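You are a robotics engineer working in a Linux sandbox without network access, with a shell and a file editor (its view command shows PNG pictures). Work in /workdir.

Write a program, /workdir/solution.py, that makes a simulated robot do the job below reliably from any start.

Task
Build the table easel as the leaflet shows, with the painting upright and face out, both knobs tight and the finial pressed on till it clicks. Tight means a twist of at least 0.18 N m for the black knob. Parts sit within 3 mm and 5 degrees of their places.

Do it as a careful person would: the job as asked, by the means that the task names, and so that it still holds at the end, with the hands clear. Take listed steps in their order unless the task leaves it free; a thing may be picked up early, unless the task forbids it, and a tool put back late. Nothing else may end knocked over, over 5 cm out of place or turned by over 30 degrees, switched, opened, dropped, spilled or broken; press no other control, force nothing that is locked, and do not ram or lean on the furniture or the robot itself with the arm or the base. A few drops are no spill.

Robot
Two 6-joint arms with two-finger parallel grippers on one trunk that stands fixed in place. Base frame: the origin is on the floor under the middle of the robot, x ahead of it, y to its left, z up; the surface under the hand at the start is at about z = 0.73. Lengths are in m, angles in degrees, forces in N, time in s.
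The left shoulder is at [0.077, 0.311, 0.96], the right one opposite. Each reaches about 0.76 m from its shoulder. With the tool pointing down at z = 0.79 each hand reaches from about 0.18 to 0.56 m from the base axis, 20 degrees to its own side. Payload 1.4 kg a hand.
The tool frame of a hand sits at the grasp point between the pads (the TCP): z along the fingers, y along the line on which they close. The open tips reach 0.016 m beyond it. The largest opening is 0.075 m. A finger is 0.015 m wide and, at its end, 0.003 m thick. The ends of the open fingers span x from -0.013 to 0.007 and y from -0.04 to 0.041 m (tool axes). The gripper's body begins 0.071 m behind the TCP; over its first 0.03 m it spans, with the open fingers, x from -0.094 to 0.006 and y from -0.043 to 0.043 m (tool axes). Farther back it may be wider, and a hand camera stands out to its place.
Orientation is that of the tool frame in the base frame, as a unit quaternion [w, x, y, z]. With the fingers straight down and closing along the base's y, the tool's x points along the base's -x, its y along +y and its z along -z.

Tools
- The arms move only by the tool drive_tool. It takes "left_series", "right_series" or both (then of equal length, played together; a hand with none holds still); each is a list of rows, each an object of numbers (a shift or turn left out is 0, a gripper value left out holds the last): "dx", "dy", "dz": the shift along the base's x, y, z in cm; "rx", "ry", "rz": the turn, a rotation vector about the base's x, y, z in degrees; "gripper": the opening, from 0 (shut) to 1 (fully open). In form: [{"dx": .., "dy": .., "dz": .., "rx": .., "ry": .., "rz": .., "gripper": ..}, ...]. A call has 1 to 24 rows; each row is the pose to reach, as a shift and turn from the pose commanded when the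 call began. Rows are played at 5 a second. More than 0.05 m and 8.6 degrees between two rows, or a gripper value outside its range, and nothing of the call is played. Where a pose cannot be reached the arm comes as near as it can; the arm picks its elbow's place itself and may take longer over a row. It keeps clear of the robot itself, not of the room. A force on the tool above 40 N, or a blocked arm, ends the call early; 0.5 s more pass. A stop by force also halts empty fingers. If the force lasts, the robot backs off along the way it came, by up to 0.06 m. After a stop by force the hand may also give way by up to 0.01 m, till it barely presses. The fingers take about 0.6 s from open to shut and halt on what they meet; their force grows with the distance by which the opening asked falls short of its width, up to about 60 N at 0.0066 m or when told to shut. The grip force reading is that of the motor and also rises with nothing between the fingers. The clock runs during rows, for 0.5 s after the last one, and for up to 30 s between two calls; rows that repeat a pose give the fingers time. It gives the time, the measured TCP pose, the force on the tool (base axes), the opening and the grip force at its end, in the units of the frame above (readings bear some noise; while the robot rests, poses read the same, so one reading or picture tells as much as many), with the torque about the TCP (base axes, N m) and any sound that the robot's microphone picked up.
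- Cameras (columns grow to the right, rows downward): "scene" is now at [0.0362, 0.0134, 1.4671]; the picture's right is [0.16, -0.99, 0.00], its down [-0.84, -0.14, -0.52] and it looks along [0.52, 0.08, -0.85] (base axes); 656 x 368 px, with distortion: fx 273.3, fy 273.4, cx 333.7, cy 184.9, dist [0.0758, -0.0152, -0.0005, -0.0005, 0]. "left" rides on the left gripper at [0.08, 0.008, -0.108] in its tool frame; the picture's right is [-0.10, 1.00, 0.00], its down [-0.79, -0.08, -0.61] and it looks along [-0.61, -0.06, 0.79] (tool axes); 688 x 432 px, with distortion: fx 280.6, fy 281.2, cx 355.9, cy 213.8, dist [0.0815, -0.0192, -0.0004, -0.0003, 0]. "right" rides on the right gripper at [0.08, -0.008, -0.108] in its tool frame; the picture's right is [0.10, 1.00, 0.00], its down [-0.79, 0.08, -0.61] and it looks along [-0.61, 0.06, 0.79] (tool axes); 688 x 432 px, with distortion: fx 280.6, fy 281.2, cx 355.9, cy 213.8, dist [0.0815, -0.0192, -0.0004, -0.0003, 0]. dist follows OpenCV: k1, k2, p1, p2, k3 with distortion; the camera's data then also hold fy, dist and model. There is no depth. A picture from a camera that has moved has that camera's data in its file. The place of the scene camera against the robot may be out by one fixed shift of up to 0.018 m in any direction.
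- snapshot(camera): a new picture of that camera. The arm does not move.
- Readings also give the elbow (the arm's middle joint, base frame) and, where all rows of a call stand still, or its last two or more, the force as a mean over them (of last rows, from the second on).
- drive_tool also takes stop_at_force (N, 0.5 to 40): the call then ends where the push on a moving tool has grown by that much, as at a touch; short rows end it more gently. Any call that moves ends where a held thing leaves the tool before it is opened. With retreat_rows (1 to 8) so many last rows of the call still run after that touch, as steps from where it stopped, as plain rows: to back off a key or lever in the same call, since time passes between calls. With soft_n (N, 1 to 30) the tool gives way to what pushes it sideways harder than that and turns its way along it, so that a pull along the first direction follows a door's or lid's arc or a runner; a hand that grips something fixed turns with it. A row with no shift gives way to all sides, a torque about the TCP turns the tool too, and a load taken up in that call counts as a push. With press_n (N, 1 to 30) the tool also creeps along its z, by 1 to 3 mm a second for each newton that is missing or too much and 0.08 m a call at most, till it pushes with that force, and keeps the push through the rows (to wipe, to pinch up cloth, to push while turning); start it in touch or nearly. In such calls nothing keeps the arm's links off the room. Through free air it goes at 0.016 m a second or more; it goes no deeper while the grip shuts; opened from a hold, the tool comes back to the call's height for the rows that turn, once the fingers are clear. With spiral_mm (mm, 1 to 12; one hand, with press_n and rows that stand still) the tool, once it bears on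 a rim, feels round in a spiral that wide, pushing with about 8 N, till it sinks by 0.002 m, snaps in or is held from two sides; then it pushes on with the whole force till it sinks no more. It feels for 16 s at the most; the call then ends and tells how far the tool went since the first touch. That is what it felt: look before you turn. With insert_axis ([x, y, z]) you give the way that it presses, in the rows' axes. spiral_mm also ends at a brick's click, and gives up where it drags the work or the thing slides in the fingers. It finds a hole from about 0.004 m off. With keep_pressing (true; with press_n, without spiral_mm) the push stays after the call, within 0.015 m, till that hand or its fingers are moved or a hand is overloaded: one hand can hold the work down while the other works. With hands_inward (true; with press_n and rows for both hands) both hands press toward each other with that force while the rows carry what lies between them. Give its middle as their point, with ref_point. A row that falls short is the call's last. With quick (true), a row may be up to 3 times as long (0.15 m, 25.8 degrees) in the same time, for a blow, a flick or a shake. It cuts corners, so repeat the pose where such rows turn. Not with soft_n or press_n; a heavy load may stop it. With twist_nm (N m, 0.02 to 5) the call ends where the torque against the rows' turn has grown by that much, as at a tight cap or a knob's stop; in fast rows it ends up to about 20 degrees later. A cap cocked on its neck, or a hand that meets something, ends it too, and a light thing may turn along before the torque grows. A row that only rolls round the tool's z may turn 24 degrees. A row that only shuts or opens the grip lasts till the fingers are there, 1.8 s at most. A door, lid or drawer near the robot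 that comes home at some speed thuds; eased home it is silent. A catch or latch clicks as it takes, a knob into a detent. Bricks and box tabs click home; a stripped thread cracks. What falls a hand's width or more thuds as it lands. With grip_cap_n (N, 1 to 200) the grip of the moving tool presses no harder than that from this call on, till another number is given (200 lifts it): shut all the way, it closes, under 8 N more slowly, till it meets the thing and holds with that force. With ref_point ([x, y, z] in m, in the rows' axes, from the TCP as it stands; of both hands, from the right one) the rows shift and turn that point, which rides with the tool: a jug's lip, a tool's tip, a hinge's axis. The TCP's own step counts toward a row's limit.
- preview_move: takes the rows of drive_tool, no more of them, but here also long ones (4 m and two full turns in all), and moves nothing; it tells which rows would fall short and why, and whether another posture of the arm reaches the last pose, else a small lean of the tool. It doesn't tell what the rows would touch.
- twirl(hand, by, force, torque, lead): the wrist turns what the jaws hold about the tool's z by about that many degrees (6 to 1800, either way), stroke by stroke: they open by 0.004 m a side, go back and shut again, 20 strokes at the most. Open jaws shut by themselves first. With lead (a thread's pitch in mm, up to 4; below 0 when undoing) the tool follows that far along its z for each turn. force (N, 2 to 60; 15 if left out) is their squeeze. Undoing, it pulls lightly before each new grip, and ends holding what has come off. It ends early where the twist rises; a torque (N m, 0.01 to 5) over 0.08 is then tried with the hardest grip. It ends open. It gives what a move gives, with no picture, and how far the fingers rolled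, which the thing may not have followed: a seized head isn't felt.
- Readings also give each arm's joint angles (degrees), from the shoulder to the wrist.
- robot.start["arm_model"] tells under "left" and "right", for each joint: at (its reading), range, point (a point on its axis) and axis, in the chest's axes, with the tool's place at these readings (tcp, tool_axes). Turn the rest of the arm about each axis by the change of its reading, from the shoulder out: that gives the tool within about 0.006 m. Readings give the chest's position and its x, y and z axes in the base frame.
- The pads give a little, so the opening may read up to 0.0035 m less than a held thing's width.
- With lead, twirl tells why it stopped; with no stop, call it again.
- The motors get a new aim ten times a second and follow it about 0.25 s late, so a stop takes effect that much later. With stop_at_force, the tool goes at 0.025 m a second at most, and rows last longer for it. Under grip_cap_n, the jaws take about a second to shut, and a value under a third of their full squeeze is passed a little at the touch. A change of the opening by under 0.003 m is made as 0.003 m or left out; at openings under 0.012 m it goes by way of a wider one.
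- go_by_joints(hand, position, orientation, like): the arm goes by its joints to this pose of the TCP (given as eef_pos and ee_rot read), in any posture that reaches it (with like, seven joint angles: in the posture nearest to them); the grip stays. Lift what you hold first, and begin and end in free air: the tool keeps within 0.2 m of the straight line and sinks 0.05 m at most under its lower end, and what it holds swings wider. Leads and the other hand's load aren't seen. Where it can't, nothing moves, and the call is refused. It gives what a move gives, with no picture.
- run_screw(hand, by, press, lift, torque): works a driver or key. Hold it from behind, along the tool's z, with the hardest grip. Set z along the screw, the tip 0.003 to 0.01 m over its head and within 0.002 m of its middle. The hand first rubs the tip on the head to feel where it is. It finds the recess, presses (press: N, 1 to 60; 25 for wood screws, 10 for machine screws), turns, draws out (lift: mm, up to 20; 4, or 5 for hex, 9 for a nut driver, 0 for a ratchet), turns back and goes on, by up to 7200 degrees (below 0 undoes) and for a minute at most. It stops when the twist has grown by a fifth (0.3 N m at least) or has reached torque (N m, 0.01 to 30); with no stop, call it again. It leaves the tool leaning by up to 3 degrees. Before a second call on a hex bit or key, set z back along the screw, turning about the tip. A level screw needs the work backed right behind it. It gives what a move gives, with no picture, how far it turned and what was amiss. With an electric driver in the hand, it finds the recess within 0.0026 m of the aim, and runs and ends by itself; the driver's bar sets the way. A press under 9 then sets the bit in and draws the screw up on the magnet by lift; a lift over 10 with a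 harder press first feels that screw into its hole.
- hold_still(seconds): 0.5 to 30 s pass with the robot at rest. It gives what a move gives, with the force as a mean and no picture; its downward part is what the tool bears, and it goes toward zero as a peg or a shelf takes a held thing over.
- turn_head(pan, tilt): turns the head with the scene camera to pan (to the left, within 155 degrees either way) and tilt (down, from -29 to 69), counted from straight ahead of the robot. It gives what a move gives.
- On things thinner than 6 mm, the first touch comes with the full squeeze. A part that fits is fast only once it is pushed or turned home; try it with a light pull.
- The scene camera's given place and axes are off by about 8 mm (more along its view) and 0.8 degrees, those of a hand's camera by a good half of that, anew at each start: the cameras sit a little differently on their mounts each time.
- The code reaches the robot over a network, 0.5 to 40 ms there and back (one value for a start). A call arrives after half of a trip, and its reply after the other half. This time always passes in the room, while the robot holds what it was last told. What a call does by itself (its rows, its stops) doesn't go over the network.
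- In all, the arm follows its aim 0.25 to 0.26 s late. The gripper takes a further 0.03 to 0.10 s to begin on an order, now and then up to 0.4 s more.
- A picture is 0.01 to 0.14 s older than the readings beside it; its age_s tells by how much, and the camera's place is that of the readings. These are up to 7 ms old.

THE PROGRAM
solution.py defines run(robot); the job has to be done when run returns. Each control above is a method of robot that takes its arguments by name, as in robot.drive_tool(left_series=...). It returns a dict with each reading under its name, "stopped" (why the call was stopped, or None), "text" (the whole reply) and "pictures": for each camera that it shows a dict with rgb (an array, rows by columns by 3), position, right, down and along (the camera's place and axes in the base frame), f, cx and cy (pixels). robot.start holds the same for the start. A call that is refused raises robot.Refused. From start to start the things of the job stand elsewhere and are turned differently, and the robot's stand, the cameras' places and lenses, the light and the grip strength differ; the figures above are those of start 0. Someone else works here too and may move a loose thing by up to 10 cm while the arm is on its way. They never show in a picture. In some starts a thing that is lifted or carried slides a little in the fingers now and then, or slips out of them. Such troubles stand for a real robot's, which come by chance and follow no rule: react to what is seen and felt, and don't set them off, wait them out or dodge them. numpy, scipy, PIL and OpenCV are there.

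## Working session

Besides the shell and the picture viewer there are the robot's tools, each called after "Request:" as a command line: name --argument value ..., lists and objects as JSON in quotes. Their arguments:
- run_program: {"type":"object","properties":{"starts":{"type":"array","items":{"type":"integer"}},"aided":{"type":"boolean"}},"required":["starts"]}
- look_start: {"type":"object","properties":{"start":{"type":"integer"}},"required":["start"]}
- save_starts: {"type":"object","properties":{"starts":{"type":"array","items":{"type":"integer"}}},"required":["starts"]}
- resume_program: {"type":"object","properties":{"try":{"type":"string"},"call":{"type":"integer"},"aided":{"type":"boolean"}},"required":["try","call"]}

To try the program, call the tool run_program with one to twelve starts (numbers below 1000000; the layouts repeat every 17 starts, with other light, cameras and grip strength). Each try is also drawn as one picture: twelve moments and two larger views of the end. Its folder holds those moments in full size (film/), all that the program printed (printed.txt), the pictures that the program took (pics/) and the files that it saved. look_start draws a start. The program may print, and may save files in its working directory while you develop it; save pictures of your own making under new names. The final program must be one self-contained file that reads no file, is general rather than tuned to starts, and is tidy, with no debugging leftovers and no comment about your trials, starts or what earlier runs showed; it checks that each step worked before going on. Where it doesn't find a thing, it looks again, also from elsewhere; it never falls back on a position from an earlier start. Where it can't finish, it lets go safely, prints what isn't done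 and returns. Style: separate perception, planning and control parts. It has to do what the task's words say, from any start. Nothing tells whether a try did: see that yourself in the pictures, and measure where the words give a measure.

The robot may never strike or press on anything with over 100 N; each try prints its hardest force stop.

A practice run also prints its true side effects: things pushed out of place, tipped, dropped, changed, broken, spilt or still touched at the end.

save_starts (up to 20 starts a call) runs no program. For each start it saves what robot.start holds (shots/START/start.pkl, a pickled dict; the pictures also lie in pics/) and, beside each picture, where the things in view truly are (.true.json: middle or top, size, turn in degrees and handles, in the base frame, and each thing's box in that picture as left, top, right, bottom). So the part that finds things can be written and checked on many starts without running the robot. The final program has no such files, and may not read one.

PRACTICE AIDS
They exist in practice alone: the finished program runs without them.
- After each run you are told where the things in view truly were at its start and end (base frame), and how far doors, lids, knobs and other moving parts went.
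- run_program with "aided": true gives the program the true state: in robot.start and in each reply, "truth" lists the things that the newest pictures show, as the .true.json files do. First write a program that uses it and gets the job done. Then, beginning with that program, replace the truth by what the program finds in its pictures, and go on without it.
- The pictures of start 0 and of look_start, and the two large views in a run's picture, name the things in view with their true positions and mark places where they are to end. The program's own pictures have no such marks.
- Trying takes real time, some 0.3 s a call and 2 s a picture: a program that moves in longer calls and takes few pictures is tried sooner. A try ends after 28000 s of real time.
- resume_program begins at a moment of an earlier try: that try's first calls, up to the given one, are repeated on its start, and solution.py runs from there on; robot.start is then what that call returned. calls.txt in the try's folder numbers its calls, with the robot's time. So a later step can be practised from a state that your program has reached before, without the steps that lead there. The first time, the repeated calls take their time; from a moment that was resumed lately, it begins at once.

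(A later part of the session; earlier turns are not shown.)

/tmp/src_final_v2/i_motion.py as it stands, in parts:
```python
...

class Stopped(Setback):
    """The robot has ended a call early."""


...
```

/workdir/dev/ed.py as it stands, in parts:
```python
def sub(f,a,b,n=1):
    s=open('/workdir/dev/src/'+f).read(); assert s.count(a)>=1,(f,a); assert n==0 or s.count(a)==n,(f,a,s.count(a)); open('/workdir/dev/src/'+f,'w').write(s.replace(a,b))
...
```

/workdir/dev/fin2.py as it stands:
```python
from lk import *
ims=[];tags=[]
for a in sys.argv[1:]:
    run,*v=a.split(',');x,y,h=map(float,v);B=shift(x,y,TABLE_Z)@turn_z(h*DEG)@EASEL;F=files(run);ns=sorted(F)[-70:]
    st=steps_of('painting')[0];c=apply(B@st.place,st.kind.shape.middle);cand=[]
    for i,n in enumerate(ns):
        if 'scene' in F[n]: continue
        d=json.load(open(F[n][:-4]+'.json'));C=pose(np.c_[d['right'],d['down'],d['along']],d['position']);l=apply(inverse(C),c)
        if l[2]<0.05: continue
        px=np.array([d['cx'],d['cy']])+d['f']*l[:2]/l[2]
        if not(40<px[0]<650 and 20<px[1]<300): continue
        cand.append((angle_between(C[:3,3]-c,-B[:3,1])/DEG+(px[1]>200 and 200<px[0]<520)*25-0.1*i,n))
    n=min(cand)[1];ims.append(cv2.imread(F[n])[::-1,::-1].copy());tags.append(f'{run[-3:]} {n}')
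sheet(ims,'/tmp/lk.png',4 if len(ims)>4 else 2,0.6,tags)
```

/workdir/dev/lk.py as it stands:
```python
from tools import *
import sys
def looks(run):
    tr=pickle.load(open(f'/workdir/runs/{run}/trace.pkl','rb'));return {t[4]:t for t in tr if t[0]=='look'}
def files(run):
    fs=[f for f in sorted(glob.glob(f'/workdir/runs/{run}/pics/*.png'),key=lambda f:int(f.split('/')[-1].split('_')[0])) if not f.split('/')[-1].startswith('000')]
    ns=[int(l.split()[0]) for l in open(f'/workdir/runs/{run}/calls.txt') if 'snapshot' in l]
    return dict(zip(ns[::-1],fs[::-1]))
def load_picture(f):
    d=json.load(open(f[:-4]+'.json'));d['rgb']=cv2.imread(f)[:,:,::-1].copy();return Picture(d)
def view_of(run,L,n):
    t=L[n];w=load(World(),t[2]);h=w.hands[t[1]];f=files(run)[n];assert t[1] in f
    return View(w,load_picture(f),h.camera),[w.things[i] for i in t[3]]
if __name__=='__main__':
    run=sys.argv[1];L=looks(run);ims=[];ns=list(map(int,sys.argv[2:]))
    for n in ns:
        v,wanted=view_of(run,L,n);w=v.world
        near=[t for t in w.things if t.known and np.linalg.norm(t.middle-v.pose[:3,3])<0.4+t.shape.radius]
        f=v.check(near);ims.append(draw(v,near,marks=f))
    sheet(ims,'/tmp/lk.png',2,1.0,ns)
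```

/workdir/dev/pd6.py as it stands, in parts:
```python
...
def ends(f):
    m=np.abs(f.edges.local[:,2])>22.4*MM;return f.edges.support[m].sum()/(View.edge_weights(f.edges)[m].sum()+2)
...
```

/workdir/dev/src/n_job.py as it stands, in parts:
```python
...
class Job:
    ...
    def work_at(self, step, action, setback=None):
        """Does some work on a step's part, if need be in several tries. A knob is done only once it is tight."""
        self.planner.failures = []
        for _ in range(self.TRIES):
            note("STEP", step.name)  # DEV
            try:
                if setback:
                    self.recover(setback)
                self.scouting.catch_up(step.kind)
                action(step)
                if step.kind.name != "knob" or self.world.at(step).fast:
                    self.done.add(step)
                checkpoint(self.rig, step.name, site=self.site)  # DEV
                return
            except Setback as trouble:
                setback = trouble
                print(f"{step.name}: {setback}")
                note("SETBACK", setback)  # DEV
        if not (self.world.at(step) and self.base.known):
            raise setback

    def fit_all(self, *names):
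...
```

```bash
cd /workdir; md5sum solution.py; grep -v "stroke\|  reach\|  grip" runs/050_start116/log.txt | cut -c1-210 | head -190
```

```text
2d82c0a51f47a44e73e18da20f81fed3  solution.py
 863.5   TRUE #445 [0.405, 0.065] -180.0 ('peg', [-66, 0, 22]) ('peg', [66, 0, 22])
 866.1   TRUE #448 [0.405, 0.065] -179.0 ('peg', [-66, 2, 22]) ('peg', [66, -1, 22])
 878.9   find board ([0.53, -0.197], -92, 0.83)
 878.9   find tray ([0.556, 0.349], -88, 0.76)
 878.9   overview left 0.223
 887.3   look left #457 8 bad: [] []
 887.3   overview left 0.194
 892.3   look left #459 6 bad: ['base'] []
 892.3   overview left 0.142
 899.0   look left #462 5 bad: [] []
 899.0   overview left 0.088
 907.4   look left #465 1 bad: [] []
 907.4   overview left 0.076
 912.3   look left #467 7 bad: [] []
 918.7   overview right 0.103
 924.2   TRUE #471 [0.405, 0.065] -179.0
 924.2   look right #471 2 bad: [] []
 924.2   overview right 0.078
 931.2   TRUE #474 [0.405, 0.065] -179.0 ('peg', [-66, 2, 22]) ('peg', [66, -1, 22])
 931.2   look right #474 7 bad: [] []
 931.2   overview right 0.058
 935.7   TRUE #476 [0.405, 0.065] -179.0 ('peg', [-66, 2, 22])
 935.7   look right #476 1 bad: [] []
 935.7   overview right 0.054
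 939.9   look right #478 6 bad: [] []
 939.9   overview right 0.043
 949.4   TRUE #481 [0.405, 0.065] -179.0 ('peg', [-66, 2, 22]) ('peg', [66, -1, 22])
 949.4   look right #481 7 bad: [] []
 955.0   find painting 475,139 0.80/7; rail 552,396 0.68/2; holder 626,-128 0.69/8; finial 516,-167 0.70/9; collar 520,-230 0.73/7; knob 384,-222 0.69/8; rail 514,393 0.55/2; rail 589,397 0.51/2; collar 549,-35
 955.0   find rail 552,396 0.68/2; holder 626,-128 0.70/8; finial 516,-167 0.70/9; rail 516,387 0.56/2; knob 384,-222 0.69/8; rail 549,363 0.51/2; collar 549,-356 0.67/7; rail 589,394 0.50/2; knob 445,-360 0.64
 955.0   find
 955.0 FALLEN [[-1.    0.    0.    0.48]
 [ 0.    0.    1.    0.08]
 [ 0.    1.   -0.    0.75]
 [ 0.    0.    0.    1.  ]] [0.48 0.14 0.75]
 955.0 CHECKPOINT 482 set
 955.0 STEP holder
 955.0   head #483 22.0 [0.52]
 971.4   TRUE #485 [0.405, 0.065] -179.0
 971.4   look right #485 3 bad: [] [('holder', 0.94, '[-0.7 -0.5 -0.5|-0.6 -0.1 0.7]')]
 971.4   examine holder 98.6
 971.4   leads holder [20.5  5.6 29.3 37.5 28.8 31.8 31.1]
 971.4  route holder 5.5 right other hand [ -0. -13.  -5.] [0.   0.38 0.92] [ 1. -0.  0.] [0.572, 0.06, 1.158]
 979.1   look right #488 2 bad: [] [('holder', 0.88, '[-4.1 10.5 -3.7|0.5 0.1 0.7]')]
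 981.1   look right #490 2 bad: [] [('holder', 0.9, '[-5.3 8.7 -4.0|-1.1 -0.0 0.6]')]
 993.4 SETBACK the right arm cannot reach that far
 993.4 STEP holder
 993.4   head #498 22.0 [0.52]
 993.4  route holder 3.4 right other hand [ -0. -12.  -8.] [0.   0.39 0.92] [ 1. -0.  0.] [0.569, 0.066, 1.151]
 998.7   look right #500 1 bad: [] [('holder', 0.82, '[-0.1 9.3 -4.6|-0.7 -0.1 0.5]')]
1004.1   look left #503 5 bad: ['painting'] [('holder', 0.88, '[3.0 5.1 -3.6|-1.2 0.0 -1.2]')]
1006.3   look left #505 5 bad: ['painting'] [('holder', 0.86, '[0.3 -0.1 0.2|0.0 -0.1 -0.0]')]
1018.0   look left #513 5 bad: ['painting'] [('holder', 0.84, '[4.1 -0.1 0.4|0.3 0.1 -0.5]')]
1018.0 SETBACK the painting has come off the ledge
1018.0 STEP holder
1025.1   TRUE #516 [0.405, 0.065] -179.0 ('peg', [66, -1, 22])
1025.1   look left #516 4 bad: ['base'] [('holder', 0.89, '[0.2 0.0 0.0|0.1 0.1 -0.1]')]
1029.2   put down [0.5 -0.0 -1.8|-0.3 0.0 -0.1]
1032.8   TRUE #521 [0.405, 0.065] -179.0 ('peg', [-66, 2, 22]) ('peg', [66, -1, 22])
1032.8   look left #521 6 bad: ['holder'] [('holder', 0.0, '[0.2 -0.7 0.2|-0.1 0.0 0.1]')]
1042.3   outlook 6.51 -> 1.09
1050.2   look right #526 7 bad: ['painting', 'base'] [('painting', 0.0, '[1.9 1.4 -1.1|0.1 -0.6 0.1]'), ('ledge', 0.84, '[2.0 1.4 -1.3|0.1 -0.6 0.1]')]
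1050.2   seen height 0.3 off [[0.2, 1.3, 0.0], [0.2, 0.4, 0.0]] rot [-10.9  -0.1  -0.3] sd 6.51 F [-0.6, 1.1, -4.3] base [403.  63.] -180
1050.2   outlook 6.51 -> 0.90
1053.5   look right #528 7 bad: ['painting'] [('painting', 0.0, '[1.0 -0.0 -0.5|-0.1 -0.1 -0.1]'), ('ledge', 0.82, '[1.1 -0.0 -0.5|-0.1 -0.1 -0.1]')]
1053.5   seen height 0.3 off [[0.2, 1.3, 0.0], [0.2, 0.4, 0.0]] rot [-10.9  -0.1  -0.3] sd 6.51 F [-0.3, 1.1, -4.8] base [403.  63.] -180
1053.5   outlook 6.51 -> 1.07
1058.0   look right #530 6 bad: ['painting', 'holder'] [('painting', 0.0, '[0.8 -0.0 -0.8|-0.1 -0.1 -0.3]'), ('ledge', 0.88, '[0.9 -0.3 -1.4|-0.1 -0.1 -0.3]')]
1058.0   outlook 6.51 -> 1.11
1064.4   TRUE #532 [0.405, 0.065] -179.0 ('peg', [66, -1, 22])
1064.4   look left #532 7 bad: ['painting', 'base'] [('painting', 0.0, '[-0.4 -0.6 0.1|0.0 -0.1 0.4]'), ('ledge', 0.74, '[-0.5 -0.6 0.1|0.0 -0.1 0.4]')]
1064.4   seen height 0.9 off [[0.2, 1.5, 0.0], [0.2, 0.6, 0.0]] rot [-10.9  -0.1  -0.3] sd 6.51 F [-1.3, -8.3, 0.1] base [403.  63.] -180
1064.4   outlook 6.51 -> 1.75
1070.8   TRUE #534 [0.405, 0.065] -179.0 ('peg', [-66, 2, 22]) ('peg', [66, -1, 22])
1070.8   look left #534 9 bad: ['painting', 'holder'] [('painting', 0.0, '[-0.0 0.2 0.7|-0.1 0.2 0.1]'), ('ledge', 0.8, '[-0.1 0.2 0.7|-0.1 0.2 0.1]')]
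1070.8   seen height 0.9 off [[0.1, 1.6, 0.0], [0.1, 0.6, 0.0]] rot [-10.9  -0.1  -0.3] sd 6.51 F [-2.2, -8.5, -0.8] base [403.  63.] -180
1070.8   outlook 6.51 -> 1.59
1074.1   look left #536 7 bad: ['painting'] [('painting', 0.0, '[0.2 0.1 0.0|0.0 -0.1 0.0]'), ('ledge', 0.85, '[0.3 -0.0 0.1|0.0 -0.1 0.0]')]
1074.1   on its way [0.36 0.38]
1074.1   on its way [0.22 0.21]
1074.1 LOOK AT painting False False [0.07 1.02 0.61]
1074.1 STEP painting
1074.1   outlook 9.14 -> 1.45
1079.1   look right #540 7 bad: ['painting', 'base'] [('painting', 0.0, '[0.2 -0.1 -0.2|0.1 -0.0 0.2]'), ('ledge', 0.79, '[0.2 -0.1 -0.2|0.2 -0.0 0.2]')]
1079.1   seen height 0.9 off [[0.1, 1.7, 0.0], [0.1, 0.7, 0.0]] rot [-10.9  -0.1  -0.3] sd 9.14 F [-3.5, -7.2, 0.5] base [403.  63.] -180
1079.1   outlook 9.14 -> 1.01
1084.5   look right #542 8 bad: ['painting', 'base'] [('painting', 0.0, '[-7.2 -0.9 3.3|-0.3 0.4 -0.2]'), ('ledge', 0.7, '[-7.3 -0.5 3.1|-0.3 0.4 -0.2]')]
1084.5   seen height 0.9 off [[0.1, 1.3, 0.0], [0.1, 0.3, 0.0]] rot [-10.9  -0.1  -0.3] sd 9.14 F [-4.2, -6.7, 0.8] base [405.  65.] -179
1084.5   outlook 9.14 -> 1.27
1088.8   look right #544 7 bad: ['painting', 'base'] [('painting', 0.0, '[4.9 -0.6 -0.4|-0.0 -0.4 0.1]'), ('ledge', 0.89, '[5.0 -0.6 -0.6|0.0 -0.4 0.1]')]
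1088.8   outlook 9.14 -> 1.08
1097.0   TRUE #547 [0.405, 0.065] -179.0 ('peg', [-66, 2, 22])
1097.0   look left #547 6 bad: ['painting', 'base'] [('painting', 0.0, '[1.2 1.2 0.4|0.0 -0.1 0.1]'), ('ledge', 0.87, '[1.3 1.3 0.4|0.0 -0.1 0.1]')]
1097.0   seen height 1.2 off [[0.1, 1.3, 0.0], [0.1, 0.3, 0.0]] rot [-10.9  -0.1  -0.3] sd 9.14 F [10.3, 5.9, 5.8] base [403.  67.] -179
1097.0   outlook 9.14 -> 1.01
1100.3   look left #549 4 bad: ['painting'] [('painting', 0.0, '[1.1 0.7 1.3|0.1 -0.1 -0.1]'), ('ledge', 0.94, '[1.3 0.9 0.3|0.1 -0.1 -0.1]')]
1100.3   seen height 2.2 off [[-0.0, 1.2, 0.0], [-0.0, 0.2, 0.0]] rot [-11.   -0.1  -0.3] sd 9.14 F [9.1, 6.0, 5.3] base [403.  67.] -179
1100.3   outlook 9.14 -> 1.44
1104.2   look left #551 7 bad: ['painting', 'holder'] [('painting', 0.0, '[-0.7 0.1 1.5|-0.2 0.0 0.1]'), ('ledge', 0.86, '[-0.7 0.3 -0.5|-0.2 0.1 0.1]')]
1104.2   seen height 4.1 off [[0.0, 0.9, 0.0], [0.0, -0.0, -0.0]] rot [-11.   -0.1  -0.3] sd 9.14 F [8.7, 6.1, 5.7] base [404.  66.] -179
1104.2   on its way [0.42 0.38]
1104.2   on its way [0.27 0.2 ]
1104.2 LOOK AT painting False False [-0.02  0.31  3.82]
1114.2   overview left 0.311
1119.2   TRUE #558 [0.405, 0.065] -179.0 ('peg', [-66, 2, 22]) ('peg', [66, -1, 22])
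1119.2   look left #558 7 bad: ['peg'] []
1119.2   overview left 0.212
1125.0   TRUE #560 [0.405, 0.065] -179.0 ('peg', [-66, 2, 22])
1125.0   look left #560 7 bad: ['base'] []
1125.0   overview left 0.172
1130.5   TRUE #562 [0.405, 0.065] -179.0 ('peg', [-66, 2, 22]) ('peg', [66, -1, 22])
1130.5   look left #562 7 bad: [] []
1130.5   overview left 0.109
1135.2   TRUE #564 [0.405, 0.065] -179.0 ('peg', [-66, 2, 22])
1135.2   look left #564 7 bad: [] []
1135.2   overview left 0.081
1142.3   TRUE #567 [0.405, 0.065] -179.0 ('peg', [-66, 2, 22]) ('peg', [66, -1, 22])
1142.3   look left #567 8 bad: [] []
1149.8   overview right 0.095
1154.8   look right #571 8 bad: [] []
1154.8   overview right 0.062
1158.2   look right #573 8 bad: [] []
1158.2   overview right 0.027
1162.7   find painting 475,142 0.79/7; painting 717,-22 0.58/4; painting 716,-107 0.53/4;
1162.7   find
1162.7  route painting 3.0 left scoop [-18.   0.  -6.] [0. 0. 1.] [ 0. -1.  0.] [[0.457, 0.217, 0.79], [0.457, 0.217, 0.76], [0.457, 0.191, 0.76], [0.457, 0.172, 0.815]]
1170.0   look left #577 8 bad: [] [('painting', 0.93, '[-0.8 0.8 1.1|0.2 0.1 0.6]')]
1173.2   scoop [-0.2 -2.0 -0.7|0.1 0.1 -0.2]
1175.9   scoop [-1.0 0.6 -0.6|-0.0 -0.1 -0.3]
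1180.2   scoop [0.7 1.5 0.0|-0.2 0.0 -0.4]
1183.4   look left #583 7 bad: [] [('painting', 0.8, '[2.9 -0.2 -0.9|0.2 -0.1 -0.2]')]
1183.4  route painting 3.2 left other hand [-21.   0.  -5.] [0. 0. 1.] [ 0. -1.  0.] [0.379, 0.048, 1.097]
1191.9   TRUE #585 [0.405, 0.064] -180.0 ('painting', [12, -5, 323]) ('peg', [-66, 2, 22]) ('peg', [66, 0, 22])
1191.9   look left #586 3 bad: [] [('painting', 0.78, '[0.4 -0.1 -0.4|0.1 -0.2 -0.1]')]
1197.4   TRUE #589 [0.405, 0.064] -180.0 ('painting', [12, -5, 324]) ('peg', [66, 0, 22])
1197.4   look right #589 7 bad: [] [('painting', 0.84, '[0.8 -0.2 -11.0|-0.1 -1.0 0.3]')]
1199.6   look right #591 7 bad: [] [('painting', 0.81, '[-0.3 -0.7 0.1|-0.1 0.2 -0.0]')]
1205.0   TRUE #595 [0.405, 0.064] -180.0 ('painting', [10, -4, 321]) ('peg', [66, 0, 22])
1207.4   TRUE #597 [0.405, 0.064] -180.0 ('painting', [10, -4, 321]) ('peg', [-66, 2, 22]) ('peg', [66, 0, 22])
1207.4   look right #597 6 bad: [] [('painting', 0.85, '[0.3 -0.1 -0.5|-0.0 0.3 0.1]')]
1207.4  route painting 0.3 right goal [ 5.  0. 99.] [-0.49  0.   -0.87] [-0. -1. -0.] [0.403, 0.068, 0.822]
1207.4 CHECKPOINT 597 holding painting
1217.9   TRUE #599 [0.405, 0.064] -180.0 ('peg', [-66, 2, 22]) ('peg', [66, 0, 22])
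1221.9   look left #601 7 bad: [] [('painting', 0.61, '[1.4 1.2 -0.5|0.2 -0.3 -0.2]')]
1221.9   examine painting 25.0
1221.9   leads painting [-2.9 -5.9 -3. ]
1221.9 SETBACK the painting is another way round than it seemed
1221.9 STEP painting
1221.9   head #602 19.0 [0.84]
1221.9  route painting 4.0 right other hand [-5. -1. 11.] [ 0.5  -0.    0.87] [ 0. -1. -0.] [0.318, -0.039, 1.151]
1227.8   look right #604 3 bad: [] [('painting', 0.82, '[1.0 -0.4 -0.2|0.1 -0.2 0.7]')]
1236.0   TRUE #608 [0.405, 0.064] -180.0 ('peg', [-66, 2, 22])
1236.0   look left #608 1 bad: [] [('painting', 0.89, '[-1.1 -0.9 0.3|-0.2 0.2 -0.4]')]
1237.8   look left #610 1 bad: [] [('painting', 0.85, '[-0.7 -0.4 0.1|0.0 -0.4 -0.1]')]
1245.5   look left #616 1 bad: [] [('painting', 0.71, '[-0.1 -0.0 0.0|0.1 0.1 -0.0]')]
1245.5  route painting 0.8 left goal [  4.   0. 106.] [-0.13 -0.   -0.99] [-0. -1.  0.] [0.403, 0.066, 0.822]
1245.5 CHECKPOINT 616 holding painting
1254.4   move to 19.0: height 19.3 off [[-0.2, -0.0, -0.0], [-0.2, -0.0, -0.0]] rot [-0.3  0.1  0. ] sd 2.18 F [10.5, -7.4, 2.1] base [403.  64.] 180
1254.4   look left #620 8 bad: [] [('painting', 0.84, '[0.3 0.0 -0.1|0.0 -0.0 -0.0]'), ('ledge', 0.72, '[-0.1 -1.2 -0.3|-0.1 -0.0 0.1]')]
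1254.4   look right #621 4 bad: [] [('painting', 0.86, '[-0.4 0.8 -0.8|0.1 0.1 -0.0]'), ('ledge', 0.73, '[0.0 0.8 -0.3|0.1 -0.0 -0.1]')]
1254.4   seen height 19.4 off [[-0.2, 1.4, 0.0], [-0.2, 1.2, 0.0]] rot [-0.   0.3 -0. ] sd 1.15 F [10.5, -7.4, 2.1] base [403.  64.] 180
1254.4   outlook 1.15 -> 0.87
1260.0   TRUE #623 [0.405, 0.064] -180.0 ('peg', [-66, 2, 22]) ('peg', [66, 0, 22])
1260.0   look right #623 9 bad: [] [('painting', 0.74, '[-1.1 0.1 1.6|-0.0 0.4 0.1]'), ('ledge', 0.88, '[-0.6 -0.6 1.8|-0.2 0.2 0.1]')]
1260.0   leads painting [3.1 0.1 2.9]
1260.0   seen height 19.6 off [[-1.5, 1.7, 0.0], [-1.5, 1.8, 0.0]] rot [0.1 0.6 0. ] sd 0.68 F [11.6, -7.2, 2.8] base [403.  64.] 180
1260.0   outlook 0.68 -> 0.58
1262.1   move to 13.0: height 8.9 off [[1.1, 0.3, 0.0], [1.1, 0.7, 0.0]] rot [-0.2 -0.6  0.1] sd 0.85 F [-3.8, 0.2, -0.3] base [403.  64.] 180
1263.8   move to 0.0: height 0.5 off [[0.9, 0.7, 0.0], [0.9, -0.6, -0.0]] rot [-0.2 -0.2 -0.4] sd 0.95 F [9.3, -8.0, 1.5] base [403.  64.] 180
1263.8   look left #626 8 bad: [] [('painting', 0.84, '[0.3 -0.0 0.0|0.0 -0.1 0.0]'), ('ledge', 0.82, '[-0.1 -0.6 -0.1|-0.0 -0.0 -0.0]')]
1263.8   look right #627 9 bad: [] [('painting', 0.78, '[-3.0 -4.9 1.9|-2.5 1.5 -0.0]'), ('ledge', 0.88, '[0.1 0.2 0.0|-0.0 0.0 -0.0]')]
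1263.8   seen height 3.3 off [[-1.8, -4.6, -0.1], [-1.9, -5.0, -0.1]] rot [-2.6  1.1 -0.1] sd 1.99 F [9.3, -8.0, 1.5] base [403.  64.] 180
1263.8   outlook 1.99 -> 0.88
1271.4   look right #630 9 bad: [] [('painting', 0.82, '[4.4 4.6 -1.1|2.2 -1.2 0.5]'), ('ledge', 0.86, '[1.1 -0.5 0.1|0.0 -0.0 0.1]')]
1271.4   seen height 0.5 off [[0.8, 0.4, 0.0], [0.8, 0.8, 0.0]] rot [-0.4  0.   0.2] sd 0.81 F [10.2, -7.5, 1.1] base [403.  64.] 180
1271.4   outlook 0.81 -> 0.72
1273.5   move to -5.0: height -0.8 off [[0.3, 0.4, 0.0], [0.3, 0.2, 0.0]] rot [-0.1  0.2 -0.1] sd 0.93 F [9.2, -6.6, 2.2] base [403.  64.] 180
1273.5   look left #632 8 bad: [] [('painting', 0.83, '[0.1 0.2 -0.1|0.4 -0.4 -0.3]'), ('ledge', 0.84, '[0.1 0.1 -0.1|0.0 -0.1 0.1]')]
1273.5   look right #633 9 bad: [] [('painting', 0.85, '[0.8 0.2 0.5|0.1 -0.3 -0.1]'), ('ledge', 0.73, '[0.3 0.1 0.1|0.1 -0.1 0.1]')]
1273.5   seen height -0.4 off [[0.7, 1.7, 0.0], [0.6, -0.6, -0.0]] rot [ 0.4 -0.2 -0.8] sd 0.83 F [9.2, -6.6, 2.2] base [403.  64.] -180
1276.0   move to -2.0: height -0.6 off [[-0.6, -1.1, -0.0], [-0.7, -0.1, -0.0]] rot [-0.1 -0.   0.3] sd 0.97 F [9.5, -5.2, 2.5] base [403.  64.] -180
1276.0   look left #635 8 bad: [] [('painting', 0.84, '[-0.0 -0.1 0.0|-0.1 -0.0 -0.0]'), ('ledge', 0.85, '[-0.8 -0.5 0.0|-0.1 0.1 -0.0]')]
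1276.0   look right #636 9 bad: [] [('painting', 0.87, '[0.2 -0.1 0.2|-0.0 -0.0 -0.0]'), ('ledge', 0.75, '[0.2 -0.1 0.1|0.0 -0.0 0.0]')]
1276.0   seen height -0.5 off [[0.1, -0.6, -0.0], [0.1, 0.1, 0.0]] rot [-0.1 -0.1  0.2] sd 0.90 F [9.5, -5.2, 2.5] base [403.  64.] -180
1279.7   TRUE #638 [0.405, 0.064] -180.0 ('painting', [-1, -14, 96]) ('peg', [-66, 2, 22]) ('peg', [66, 0, 22])
1279.7   look left #639 7 bad: [] [('painting', 0.89, '[-0.6 0.7 0.1|-1.1 0.0 -0.2]')]
1279.7   look right #640 9 bad: [] [('painting', 0.86, '[0.6 -0.3 -0.4|-0.2 -0.2 -0.0]')]
1279.7   leads painting [3.1 0.1 2.6]
1279.7   placed [-0.5 1.1 -0.7|-0.1 -0.2 -0.1] [-0.47  1.71 -0.12]
1279.7 CHECKPOINT 640 painting
```

View /workdir/runs/050_start116/film.png

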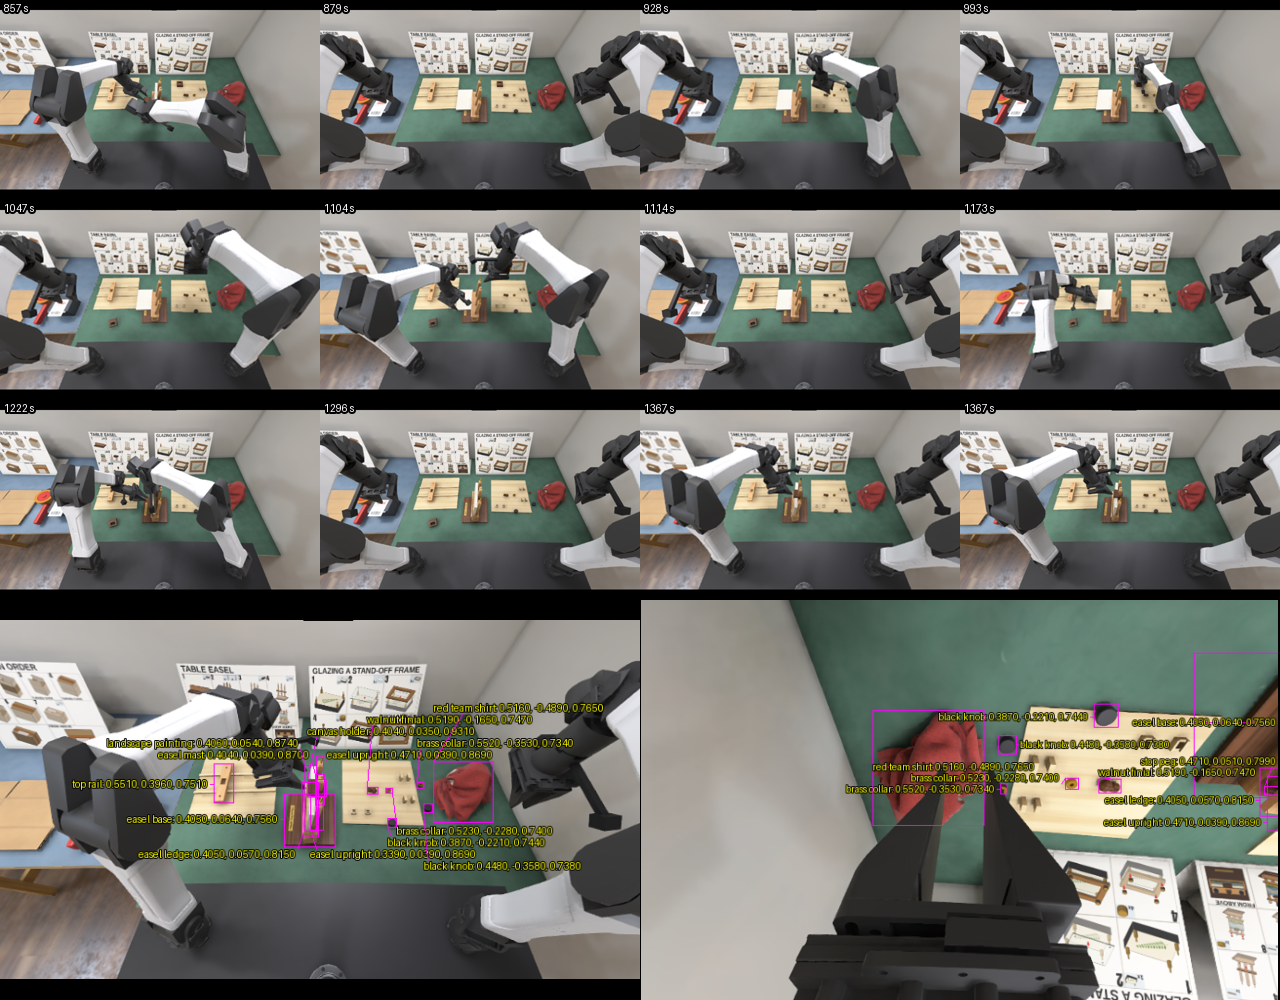

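```bash
cd /workdir/dev; cat > e1.py <<'E'
from ed import *
sub('i_motion.py','''class Stopped(Setback):
''','''class Defeat(Exception):
    """All tries at a step have failed, so the job ends."""


class Stopped(Setback):
''')
sub('n_job.py','''            raise setback
''','''            raise Defeat(str(setback))
''')
E
python e1.py; python build.py final; python lint.py | grep -v "UNDEFINED .* top"; awk 'length>135' ../solution.py | wc -l; diff /tmp/final_v2.py ../solution.py; cp ../solution.py /tmp/final_v3.py; md5sum ../solution.py; grep -n "DEV\|note(\|TRACE\|checkpoint\|open(" ../solution.py | head
```

```text
4180 lines
0
2149a2150,2153
> class Defeat(Exception):
>     """All tries at a step have failed, so the job ends."""
> 
> 
3053c3057
<         self.attempt, self.in_view, self.easel_misses = None, set(), 0
---
>         self.attempt, self.in_view, self.easel_misses, self.painting_misses = None, set(), 0, 0
3128a3133,3141
>     def watch_painting(self, matches):
>         """The painting stands loose till the holder is on. It has come off if several pictures in a row show the easel without it."""
>         painting = self.world.one("painting")
>         if painting in matches and sum(matches.values()) > 1 and not self.world.one("holder").place:
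>             self.painting_misses = 0 if matches[painting] else self.painting_misses + 1
>         if self.painting_misses > 2:
>             self.painting_misses = 0
>             raise Missing(painting, "has come off the ledge")
> 
3132c3145,3147
<         self.watch_easel([bool(found[thing]) for thing in found if thing.place])
---
>         matches = {thing: bool(found[thing]) for thing in found if thing.place}
>         self.watch_easel(list(matches.values()))
>         self.watch_painting(matches)
3630c3645
<         """After a setback, a part that is well in is left there, and one that is not is drawn clear."""
---
>         """After a setback, a part is drawn clear, unless it is well in and nothing else is missing."""
3633,3634c3648,3649
<         easel_lost = isinstance(setback, Missing) and setback.thing is self.base
<         if isinstance(setback, Slipped) or self.height < self.step.travel - 5 * MM and not easel_lost:
---
>         other_lost = isinstance(setback, Missing) and setback.thing is not self.thing
>         if isinstance(setback, Slipped) or self.height < self.step.travel - 5 * MM and not other_lost:
4031a4047,4049
>         elif thing is self.world.one("painting") and thing.place in self.done:
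>             self.let_go()
>             self.make_sure_of(thing.place)
4056c4074
<             raise setback
---
>             raise Defeat(str(setback))
6f674ec5c02180aac0ab4cfbcfcfcbff  ../solution.py
```

```bash
cd /workdir; md5sum solution.py /tmp/final_v3.py; ls runs | tail -4
```

```text
6f674ec5c02180aac0ab4cfbcfcfcbff  solution.py
6f674ec5c02180aac0ab4cfbcfcfcbff  /tmp/final_v3.py
047_start119
048_start116
049_start116
050_start116
```

Request:
run_program --starts '[120,121,122,123]'

```text
start 120: the program ran to its end; ended at 2219 s after 1111 calls; force stops 0; side effects: none; picture: runs/051_start120/film.png
truly, at the start (base frame, m): easel base middle [0.52, 0.063, 0.756], turned 80.0 degrees; easel upright middle [0.549, 0.236, 0.752], turned -86.0 degrees; stop peg middle [0.433, -0.109, 0.749], turned -90.0 degrees; brass collar middle [0.517, -0.147, 0.74], turned 167.0 degrees; easel upright middle [0.545, 0.289, 0.752], turned -86.0 degrees; stop peg middle [0.433, -0.159, 0.749], turned -90.0 degrees; brass collar middle [0.394, -0.249, 0.74], turned -120.0 degrees; easel mast middle [0.542, 0.345, 0.752], turned -86.0 degrees; easel ledge middle [0.595, 0.516, 0.752], turned 34.0 degrees; top rail middle [0.531, 0.408, 0.751], turned 4.0 degrees; landscape painting middle [0.533, -0.309, 0.791], turned 180.0 degrees; canvas holder middle [0.63, -0.139, 0.746], turned 90.0 degrees; black knob middle [0.485, -0.225, 0.744], turned -34.0 degrees; walnut finial middle [0.365, -0.392, 0.741], turned 95.0 degrees; fittings board middle [0.533, -0.209, 0.745], turned -90.0 degrees; ribbed parts board middle [0.535, 0.363, 0.737], turned -86.0 degrees
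truly, at the end (base frame, m): easel base middle [0.303, 0.033, 0.756], turned 179.0 degrees; easel upright middle [0.237, 0.009, 0.869], turned -1.0 degrees; easel upright middle [0.369, 0.007, 0.869], turned 179.0 degrees; stop peg middle [0.369, 0.019, 0.798], turned -174.0 degrees; easel mast middle [0.303, 0.008, 0.87], turned 179.0 degrees; easel ledge middle [0.304, 0.026, 0.815], turned 179.0 degrees; top rail middle [0.303, -0.01, 0.968], turned -1.0 degrees; landscape painting middle [0.304, 0.024, 0.874], turned 179.0 degrees; canvas holder middle [0.303, 0.004, 0.931], turned 179.0 degrees; black knob middle [0.368, -0.016, 0.992], turned 18.0 degrees; black knob middle [0.237, -0.014, 0.992], turned 167.0 degrees; walnut finial middle [0.303, -0.017, 1.001], turned 97.0 degrees; shipping label middle [0.383, 0.661, 0.805], turned -90.0 degrees; red team shirt middle [0.516, -0.489, 0.765], its own corners (two of the hem, then the upper outer ends) [[0.436, -0.483, 0.732], [0.515, -0.463, 0.731], [0.534, -0.587, 0.731], [0.456, -0.416, 0.733]], the middle of its top edge [0.608, -0.541, 0.732], 18% lying open; label feeder middle [0.409, 0.661, 0.767], turned -90.0 degrees; ribbed parts board middle [0.535, 0.363, 0.737], turned -86.0 degrees
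mast: the mast does not go home
ledge: the ledge slipped out of the fingers
left collar: the base is not where it was
The easel is built.

start 121: the program ran to its end; ended at 2164 s after 1089 calls; force stops 0; side effects: none; picture: runs/051_start121/film.png
truly, at the start (base frame, m): easel base middle [0.532, 0.004, 0.756], turned 9.0 degrees; easel upright middle [0.588, 0.183, 0.752], turned -90.0 degrees; stop peg middle [0.483, -0.159, 0.749], turned -90.0 degrees; brass collar middle [0.542, -0.262, 0.74], turned 96.0 degrees; easel upright middle [0.588, 0.237, 0.752], turned -90.0 degrees; stop peg middle [0.483, -0.209, 0.749], turned -90.0 degrees; brass collar middle [0.423, -0.34, 0.734], turned -17.0 degrees; easel mast middle [0.589, 0.293, 0.752], turned -90.0 degrees; easel ledge middle [0.525, 0.456, 0.753], turned 159.0 degrees; top rail middle [0.583, 0.356, 0.751], turned 0.0 degrees; landscape painting middle [0.583, -0.359, 0.791], turned 180.0 degrees; canvas holder middle [0.68, -0.189, 0.746], turned 90.0 degrees; black knob middle [0.556, -0.139, 0.744], turned 26.0 degrees; black knob middle [0.651, -0.253, 0.744], turned -123.0 degrees; walnut finial middle [0.591, -0.285, 0.747], turned -3.0 degrees; shipping label middle [0.433, 0.611, 0.805], turned -90.0 degrees
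truly, at the end (base frame, m): easel base middle [0.318, 0.145, 0.756], turned 171.0 degrees; easel upright middle [0.25, 0.132, 0.869], turned -9.0 degrees; brass collar middle [0.376, 0.091, 0.979], turned 104.0 degrees; easel upright middle [0.38, 0.111, 0.869], turned -9.0 degrees; easel mast middle [0.315, 0.121, 0.87], turned -9.0 degrees; easel ledge middle [0.318, 0.139, 0.815], turned 171.0 degrees; top rail middle [0.312, 0.103, 0.968], turned -9.0 degrees; landscape painting middle [0.316, 0.137, 0.874], turned 171.0 degrees; canvas holder middle [0.314, 0.118, 0.931], turned 171.0 degrees; black knob middle [0.376, 0.09, 0.992], turned 101.0 degrees; black knob middle [0.246, 0.11, 0.992], turned 3.0 degrees; walnut finial middle [0.311, 0.097, 1.001], turned -73.0 degrees; shipping label middle [0.433, 0.611, 0.805], turned -90.0 degrees; label feeder middle [0.459, 0.611, 0.767], turned -90.0 degrees; red team shirt middle [0.566, -0.539, 0.765], its own corners (two of the hem, then the upper outer ends) [[0.486, -0.533, 0.732], [0.565, -0.513, 0.731], [0.584, -0.637, 0.731], [0.506, -0.466, 0.733]], the middle of its top edge [0.658, -0.591, 0.732], 18% lying open; ribbed parts board middle [0.583, 0.311, 0.737], turned -90.0 degrees
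base: the base is not where it was
ledge: the ledge may have tipped over on the table
The easel is built.

start 122: the program ran to its end; ended at 2080 s after 1055 calls; force stops 0; side effects: none; picture: runs/051_start122/film.png
truly, at the start (base frame, m): easel base middle [0.412, 0.157, 0.756], turned 179.0 degrees; easel upright middle [0.549, 0.309, 0.752], turned -86.0 degrees; stop peg middle [0.443, 0.003, 0.749], turned -94.0 degrees; brass collar middle [0.496, -0.089, 0.74], turned 161.0 degrees; easel upright middle [0.545, 0.363, 0.752], turned -86.0 degrees; stop peg middle [0.439, -0.047, 0.749], turned -94.0 degrees; brass collar middle [0.515, -0.158, 0.74], turned -119.0 degrees; easel mast middle [0.541, 0.419, 0.752], turned -86.0 degrees; easel ledge middle [0.608, 0.645, 0.74], turned 0.0 degrees; top rail middle [0.563, 0.525, 0.751], turned 159.0 degrees; landscape painting middle [0.53, -0.203, 0.791], turned 176.0 degrees; canvas holder middle [0.637, -0.039, 0.746], turned 86.0 degrees; black knob middle [0.588, 0.02, 0.744], turned -49.0 degrees; black knob middle [0.602, -0.116, 0.744], turned -71.0 degrees; walnut finial middle [0.427, -0.244, 0.743], turned -26.0 degrees; shipping label middle [0.383, 0.761, 0.805], turned -90.0 degrees
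truly, at the end (base frame, m): easel base middle [0.335, 0.148, 0.756], turned -172.0 degrees; easel upright middle [0.274, 0.115, 0.869], turned -173.0 degrees; brass collar middle [0.407, 0.112, 0.98], turned 119.0 degrees; easel upright middle [0.404, 0.133, 0.869], turned 7.0 degrees; stop peg middle [0.402, 0.146, 0.799], turned -166.0 degrees; easel mast middle [0.339, 0.123, 0.87], turned -172.0 degrees; easel ledge middle [0.336, 0.142, 0.815], turned -172.0 degrees; top rail middle [0.341, 0.105, 0.968], turned -172.0 degrees; landscape painting middle [0.337, 0.14, 0.874], turned -172.0 degrees; canvas holder middle [0.339, 0.119, 0.93], turned -172.0 degrees; black knob middle [0.407, 0.111, 0.992], turned -31.0 degrees; black knob middle [0.277, 0.093, 0.992], turned 67.0 degrees; walnut finial middle [0.342, 0.099, 1.001], turned -173.0 degrees; red team shirt middle [0.516, -0.389, 0.765], its own corners (two of the hem, then the upper outer ends) [[0.436, -0.383, 0.732], [0.515, -0.363, 0.731], [0.534, -0.487, 0.731], [0.456, -0.316, 0.733]], the middle of its top edge [0.608, -0.441, 0.732], 18% lying open; ribbed parts board middle [0.534, 0.436, 0.737], turned -86.0 degrees; shipping label middle [0.383, 0.761, 0.805], turned -90.0 degrees
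left upright: the upright slipped out of the fingers
right collar: the collar is not where it was
The easel is built.

start 123: the program ran to its end; ended at 2455 s after 1161 calls; force stops 0; side effects: none; picture: runs/051_start123/film.png
truly, at the start (base frame, m): easel base middle [0.475, -0.034, 0.756], turned -74.0 degrees; easel upright middle [0.516, 0.144, 0.752], turned -95.0 degrees; stop peg middle [0.433, -0.209, 0.749], turned -90.0 degrees; brass collar middle [0.378, -0.316, 0.737], turned 0.0 degrees; easel upright middle [0.52, 0.198, 0.752], turned -95.0 degrees; stop peg middle [0.433, -0.259, 0.749], turned -90.0 degrees; brass collar middle [0.549, -0.368, 0.74], turned 132.0 degrees; easel mast middle [0.526, 0.254, 0.752], turned -95.0 degrees; easel ledge middle [0.494, 0.398, 0.754], turned -8.0 degrees; top rail middle [0.525, 0.317, 0.751], turned -5.0 degrees; landscape painting middle [0.533, -0.409, 0.791], turned 180.0 degrees; canvas holder middle [0.63, -0.239, 0.746], turned 90.0 degrees; black knob middle [0.588, -0.324, 0.744], turned -165.0 degrees; black knob middle [0.374, -0.23, 0.741], turned 128.0 degrees; walnut finial middle [0.574, -0.227, 0.747], turned -167.0 degrees; shipping label middle [0.383, 0.561, 0.805], turned -90.0 degrees
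truly, at the end (base frame, m): easel base middle [0.417, -0.032, 0.756], turned 177.0 degrees; easel upright middle [0.35, -0.053, 0.869], turned 177.0 degrees; stop peg middle [0.482, -0.046, 0.799], turned 137.0 degrees; brass collar middle [0.348, -0.073, 0.979], turned -79.0 degrees; easel upright middle [0.482, -0.059, 0.869], turned 177.0 degrees; brass collar middle [0.48, -0.08, 0.979], turned -161.0 degrees; easel mast middle [0.416, -0.057, 0.87], turned 177.0 degrees; easel ledge middle [0.417, -0.038, 0.815], turned 177.0 degrees; top rail middle [0.414, -0.075, 0.968], turned -3.0 degrees; landscape painting middle [0.416, -0.041, 0.874], turned 177.0 degrees; canvas holder middle [0.415, -0.06, 0.93], turned 177.0 degrees; black knob middle [0.481, -0.082, 0.992], turned -55.0 degrees; black knob middle [0.349, -0.075, 0.992], turned -142.0 degrees; walnut finial middle [0.414, -0.081, 1.001], turned 145.0 degrees; shipping label middle [0.383, 0.561, 0.805], turned -90.0 degrees; label feeder middle [0.409, 0.561, 0.767], turned -90.0 degrees
base: the knob was not found
mast: the mast is not where it was
painting: the base is not where it was
The easel is built.
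```

```bash
cd /workdir/dev; A="051_start120,0.303,0.033,179 051_start121,0.318,0.145,171 051_start122,0.335,0.148,-172 051_start123,0.417,-0.032,177"; python fin2.py $A; cp /tmp/lk.png /tmp/lk_a.png; python fin.py $A; cp /tmp/lk.png /tmp/lk_b.png
```

```text
(no output)
```

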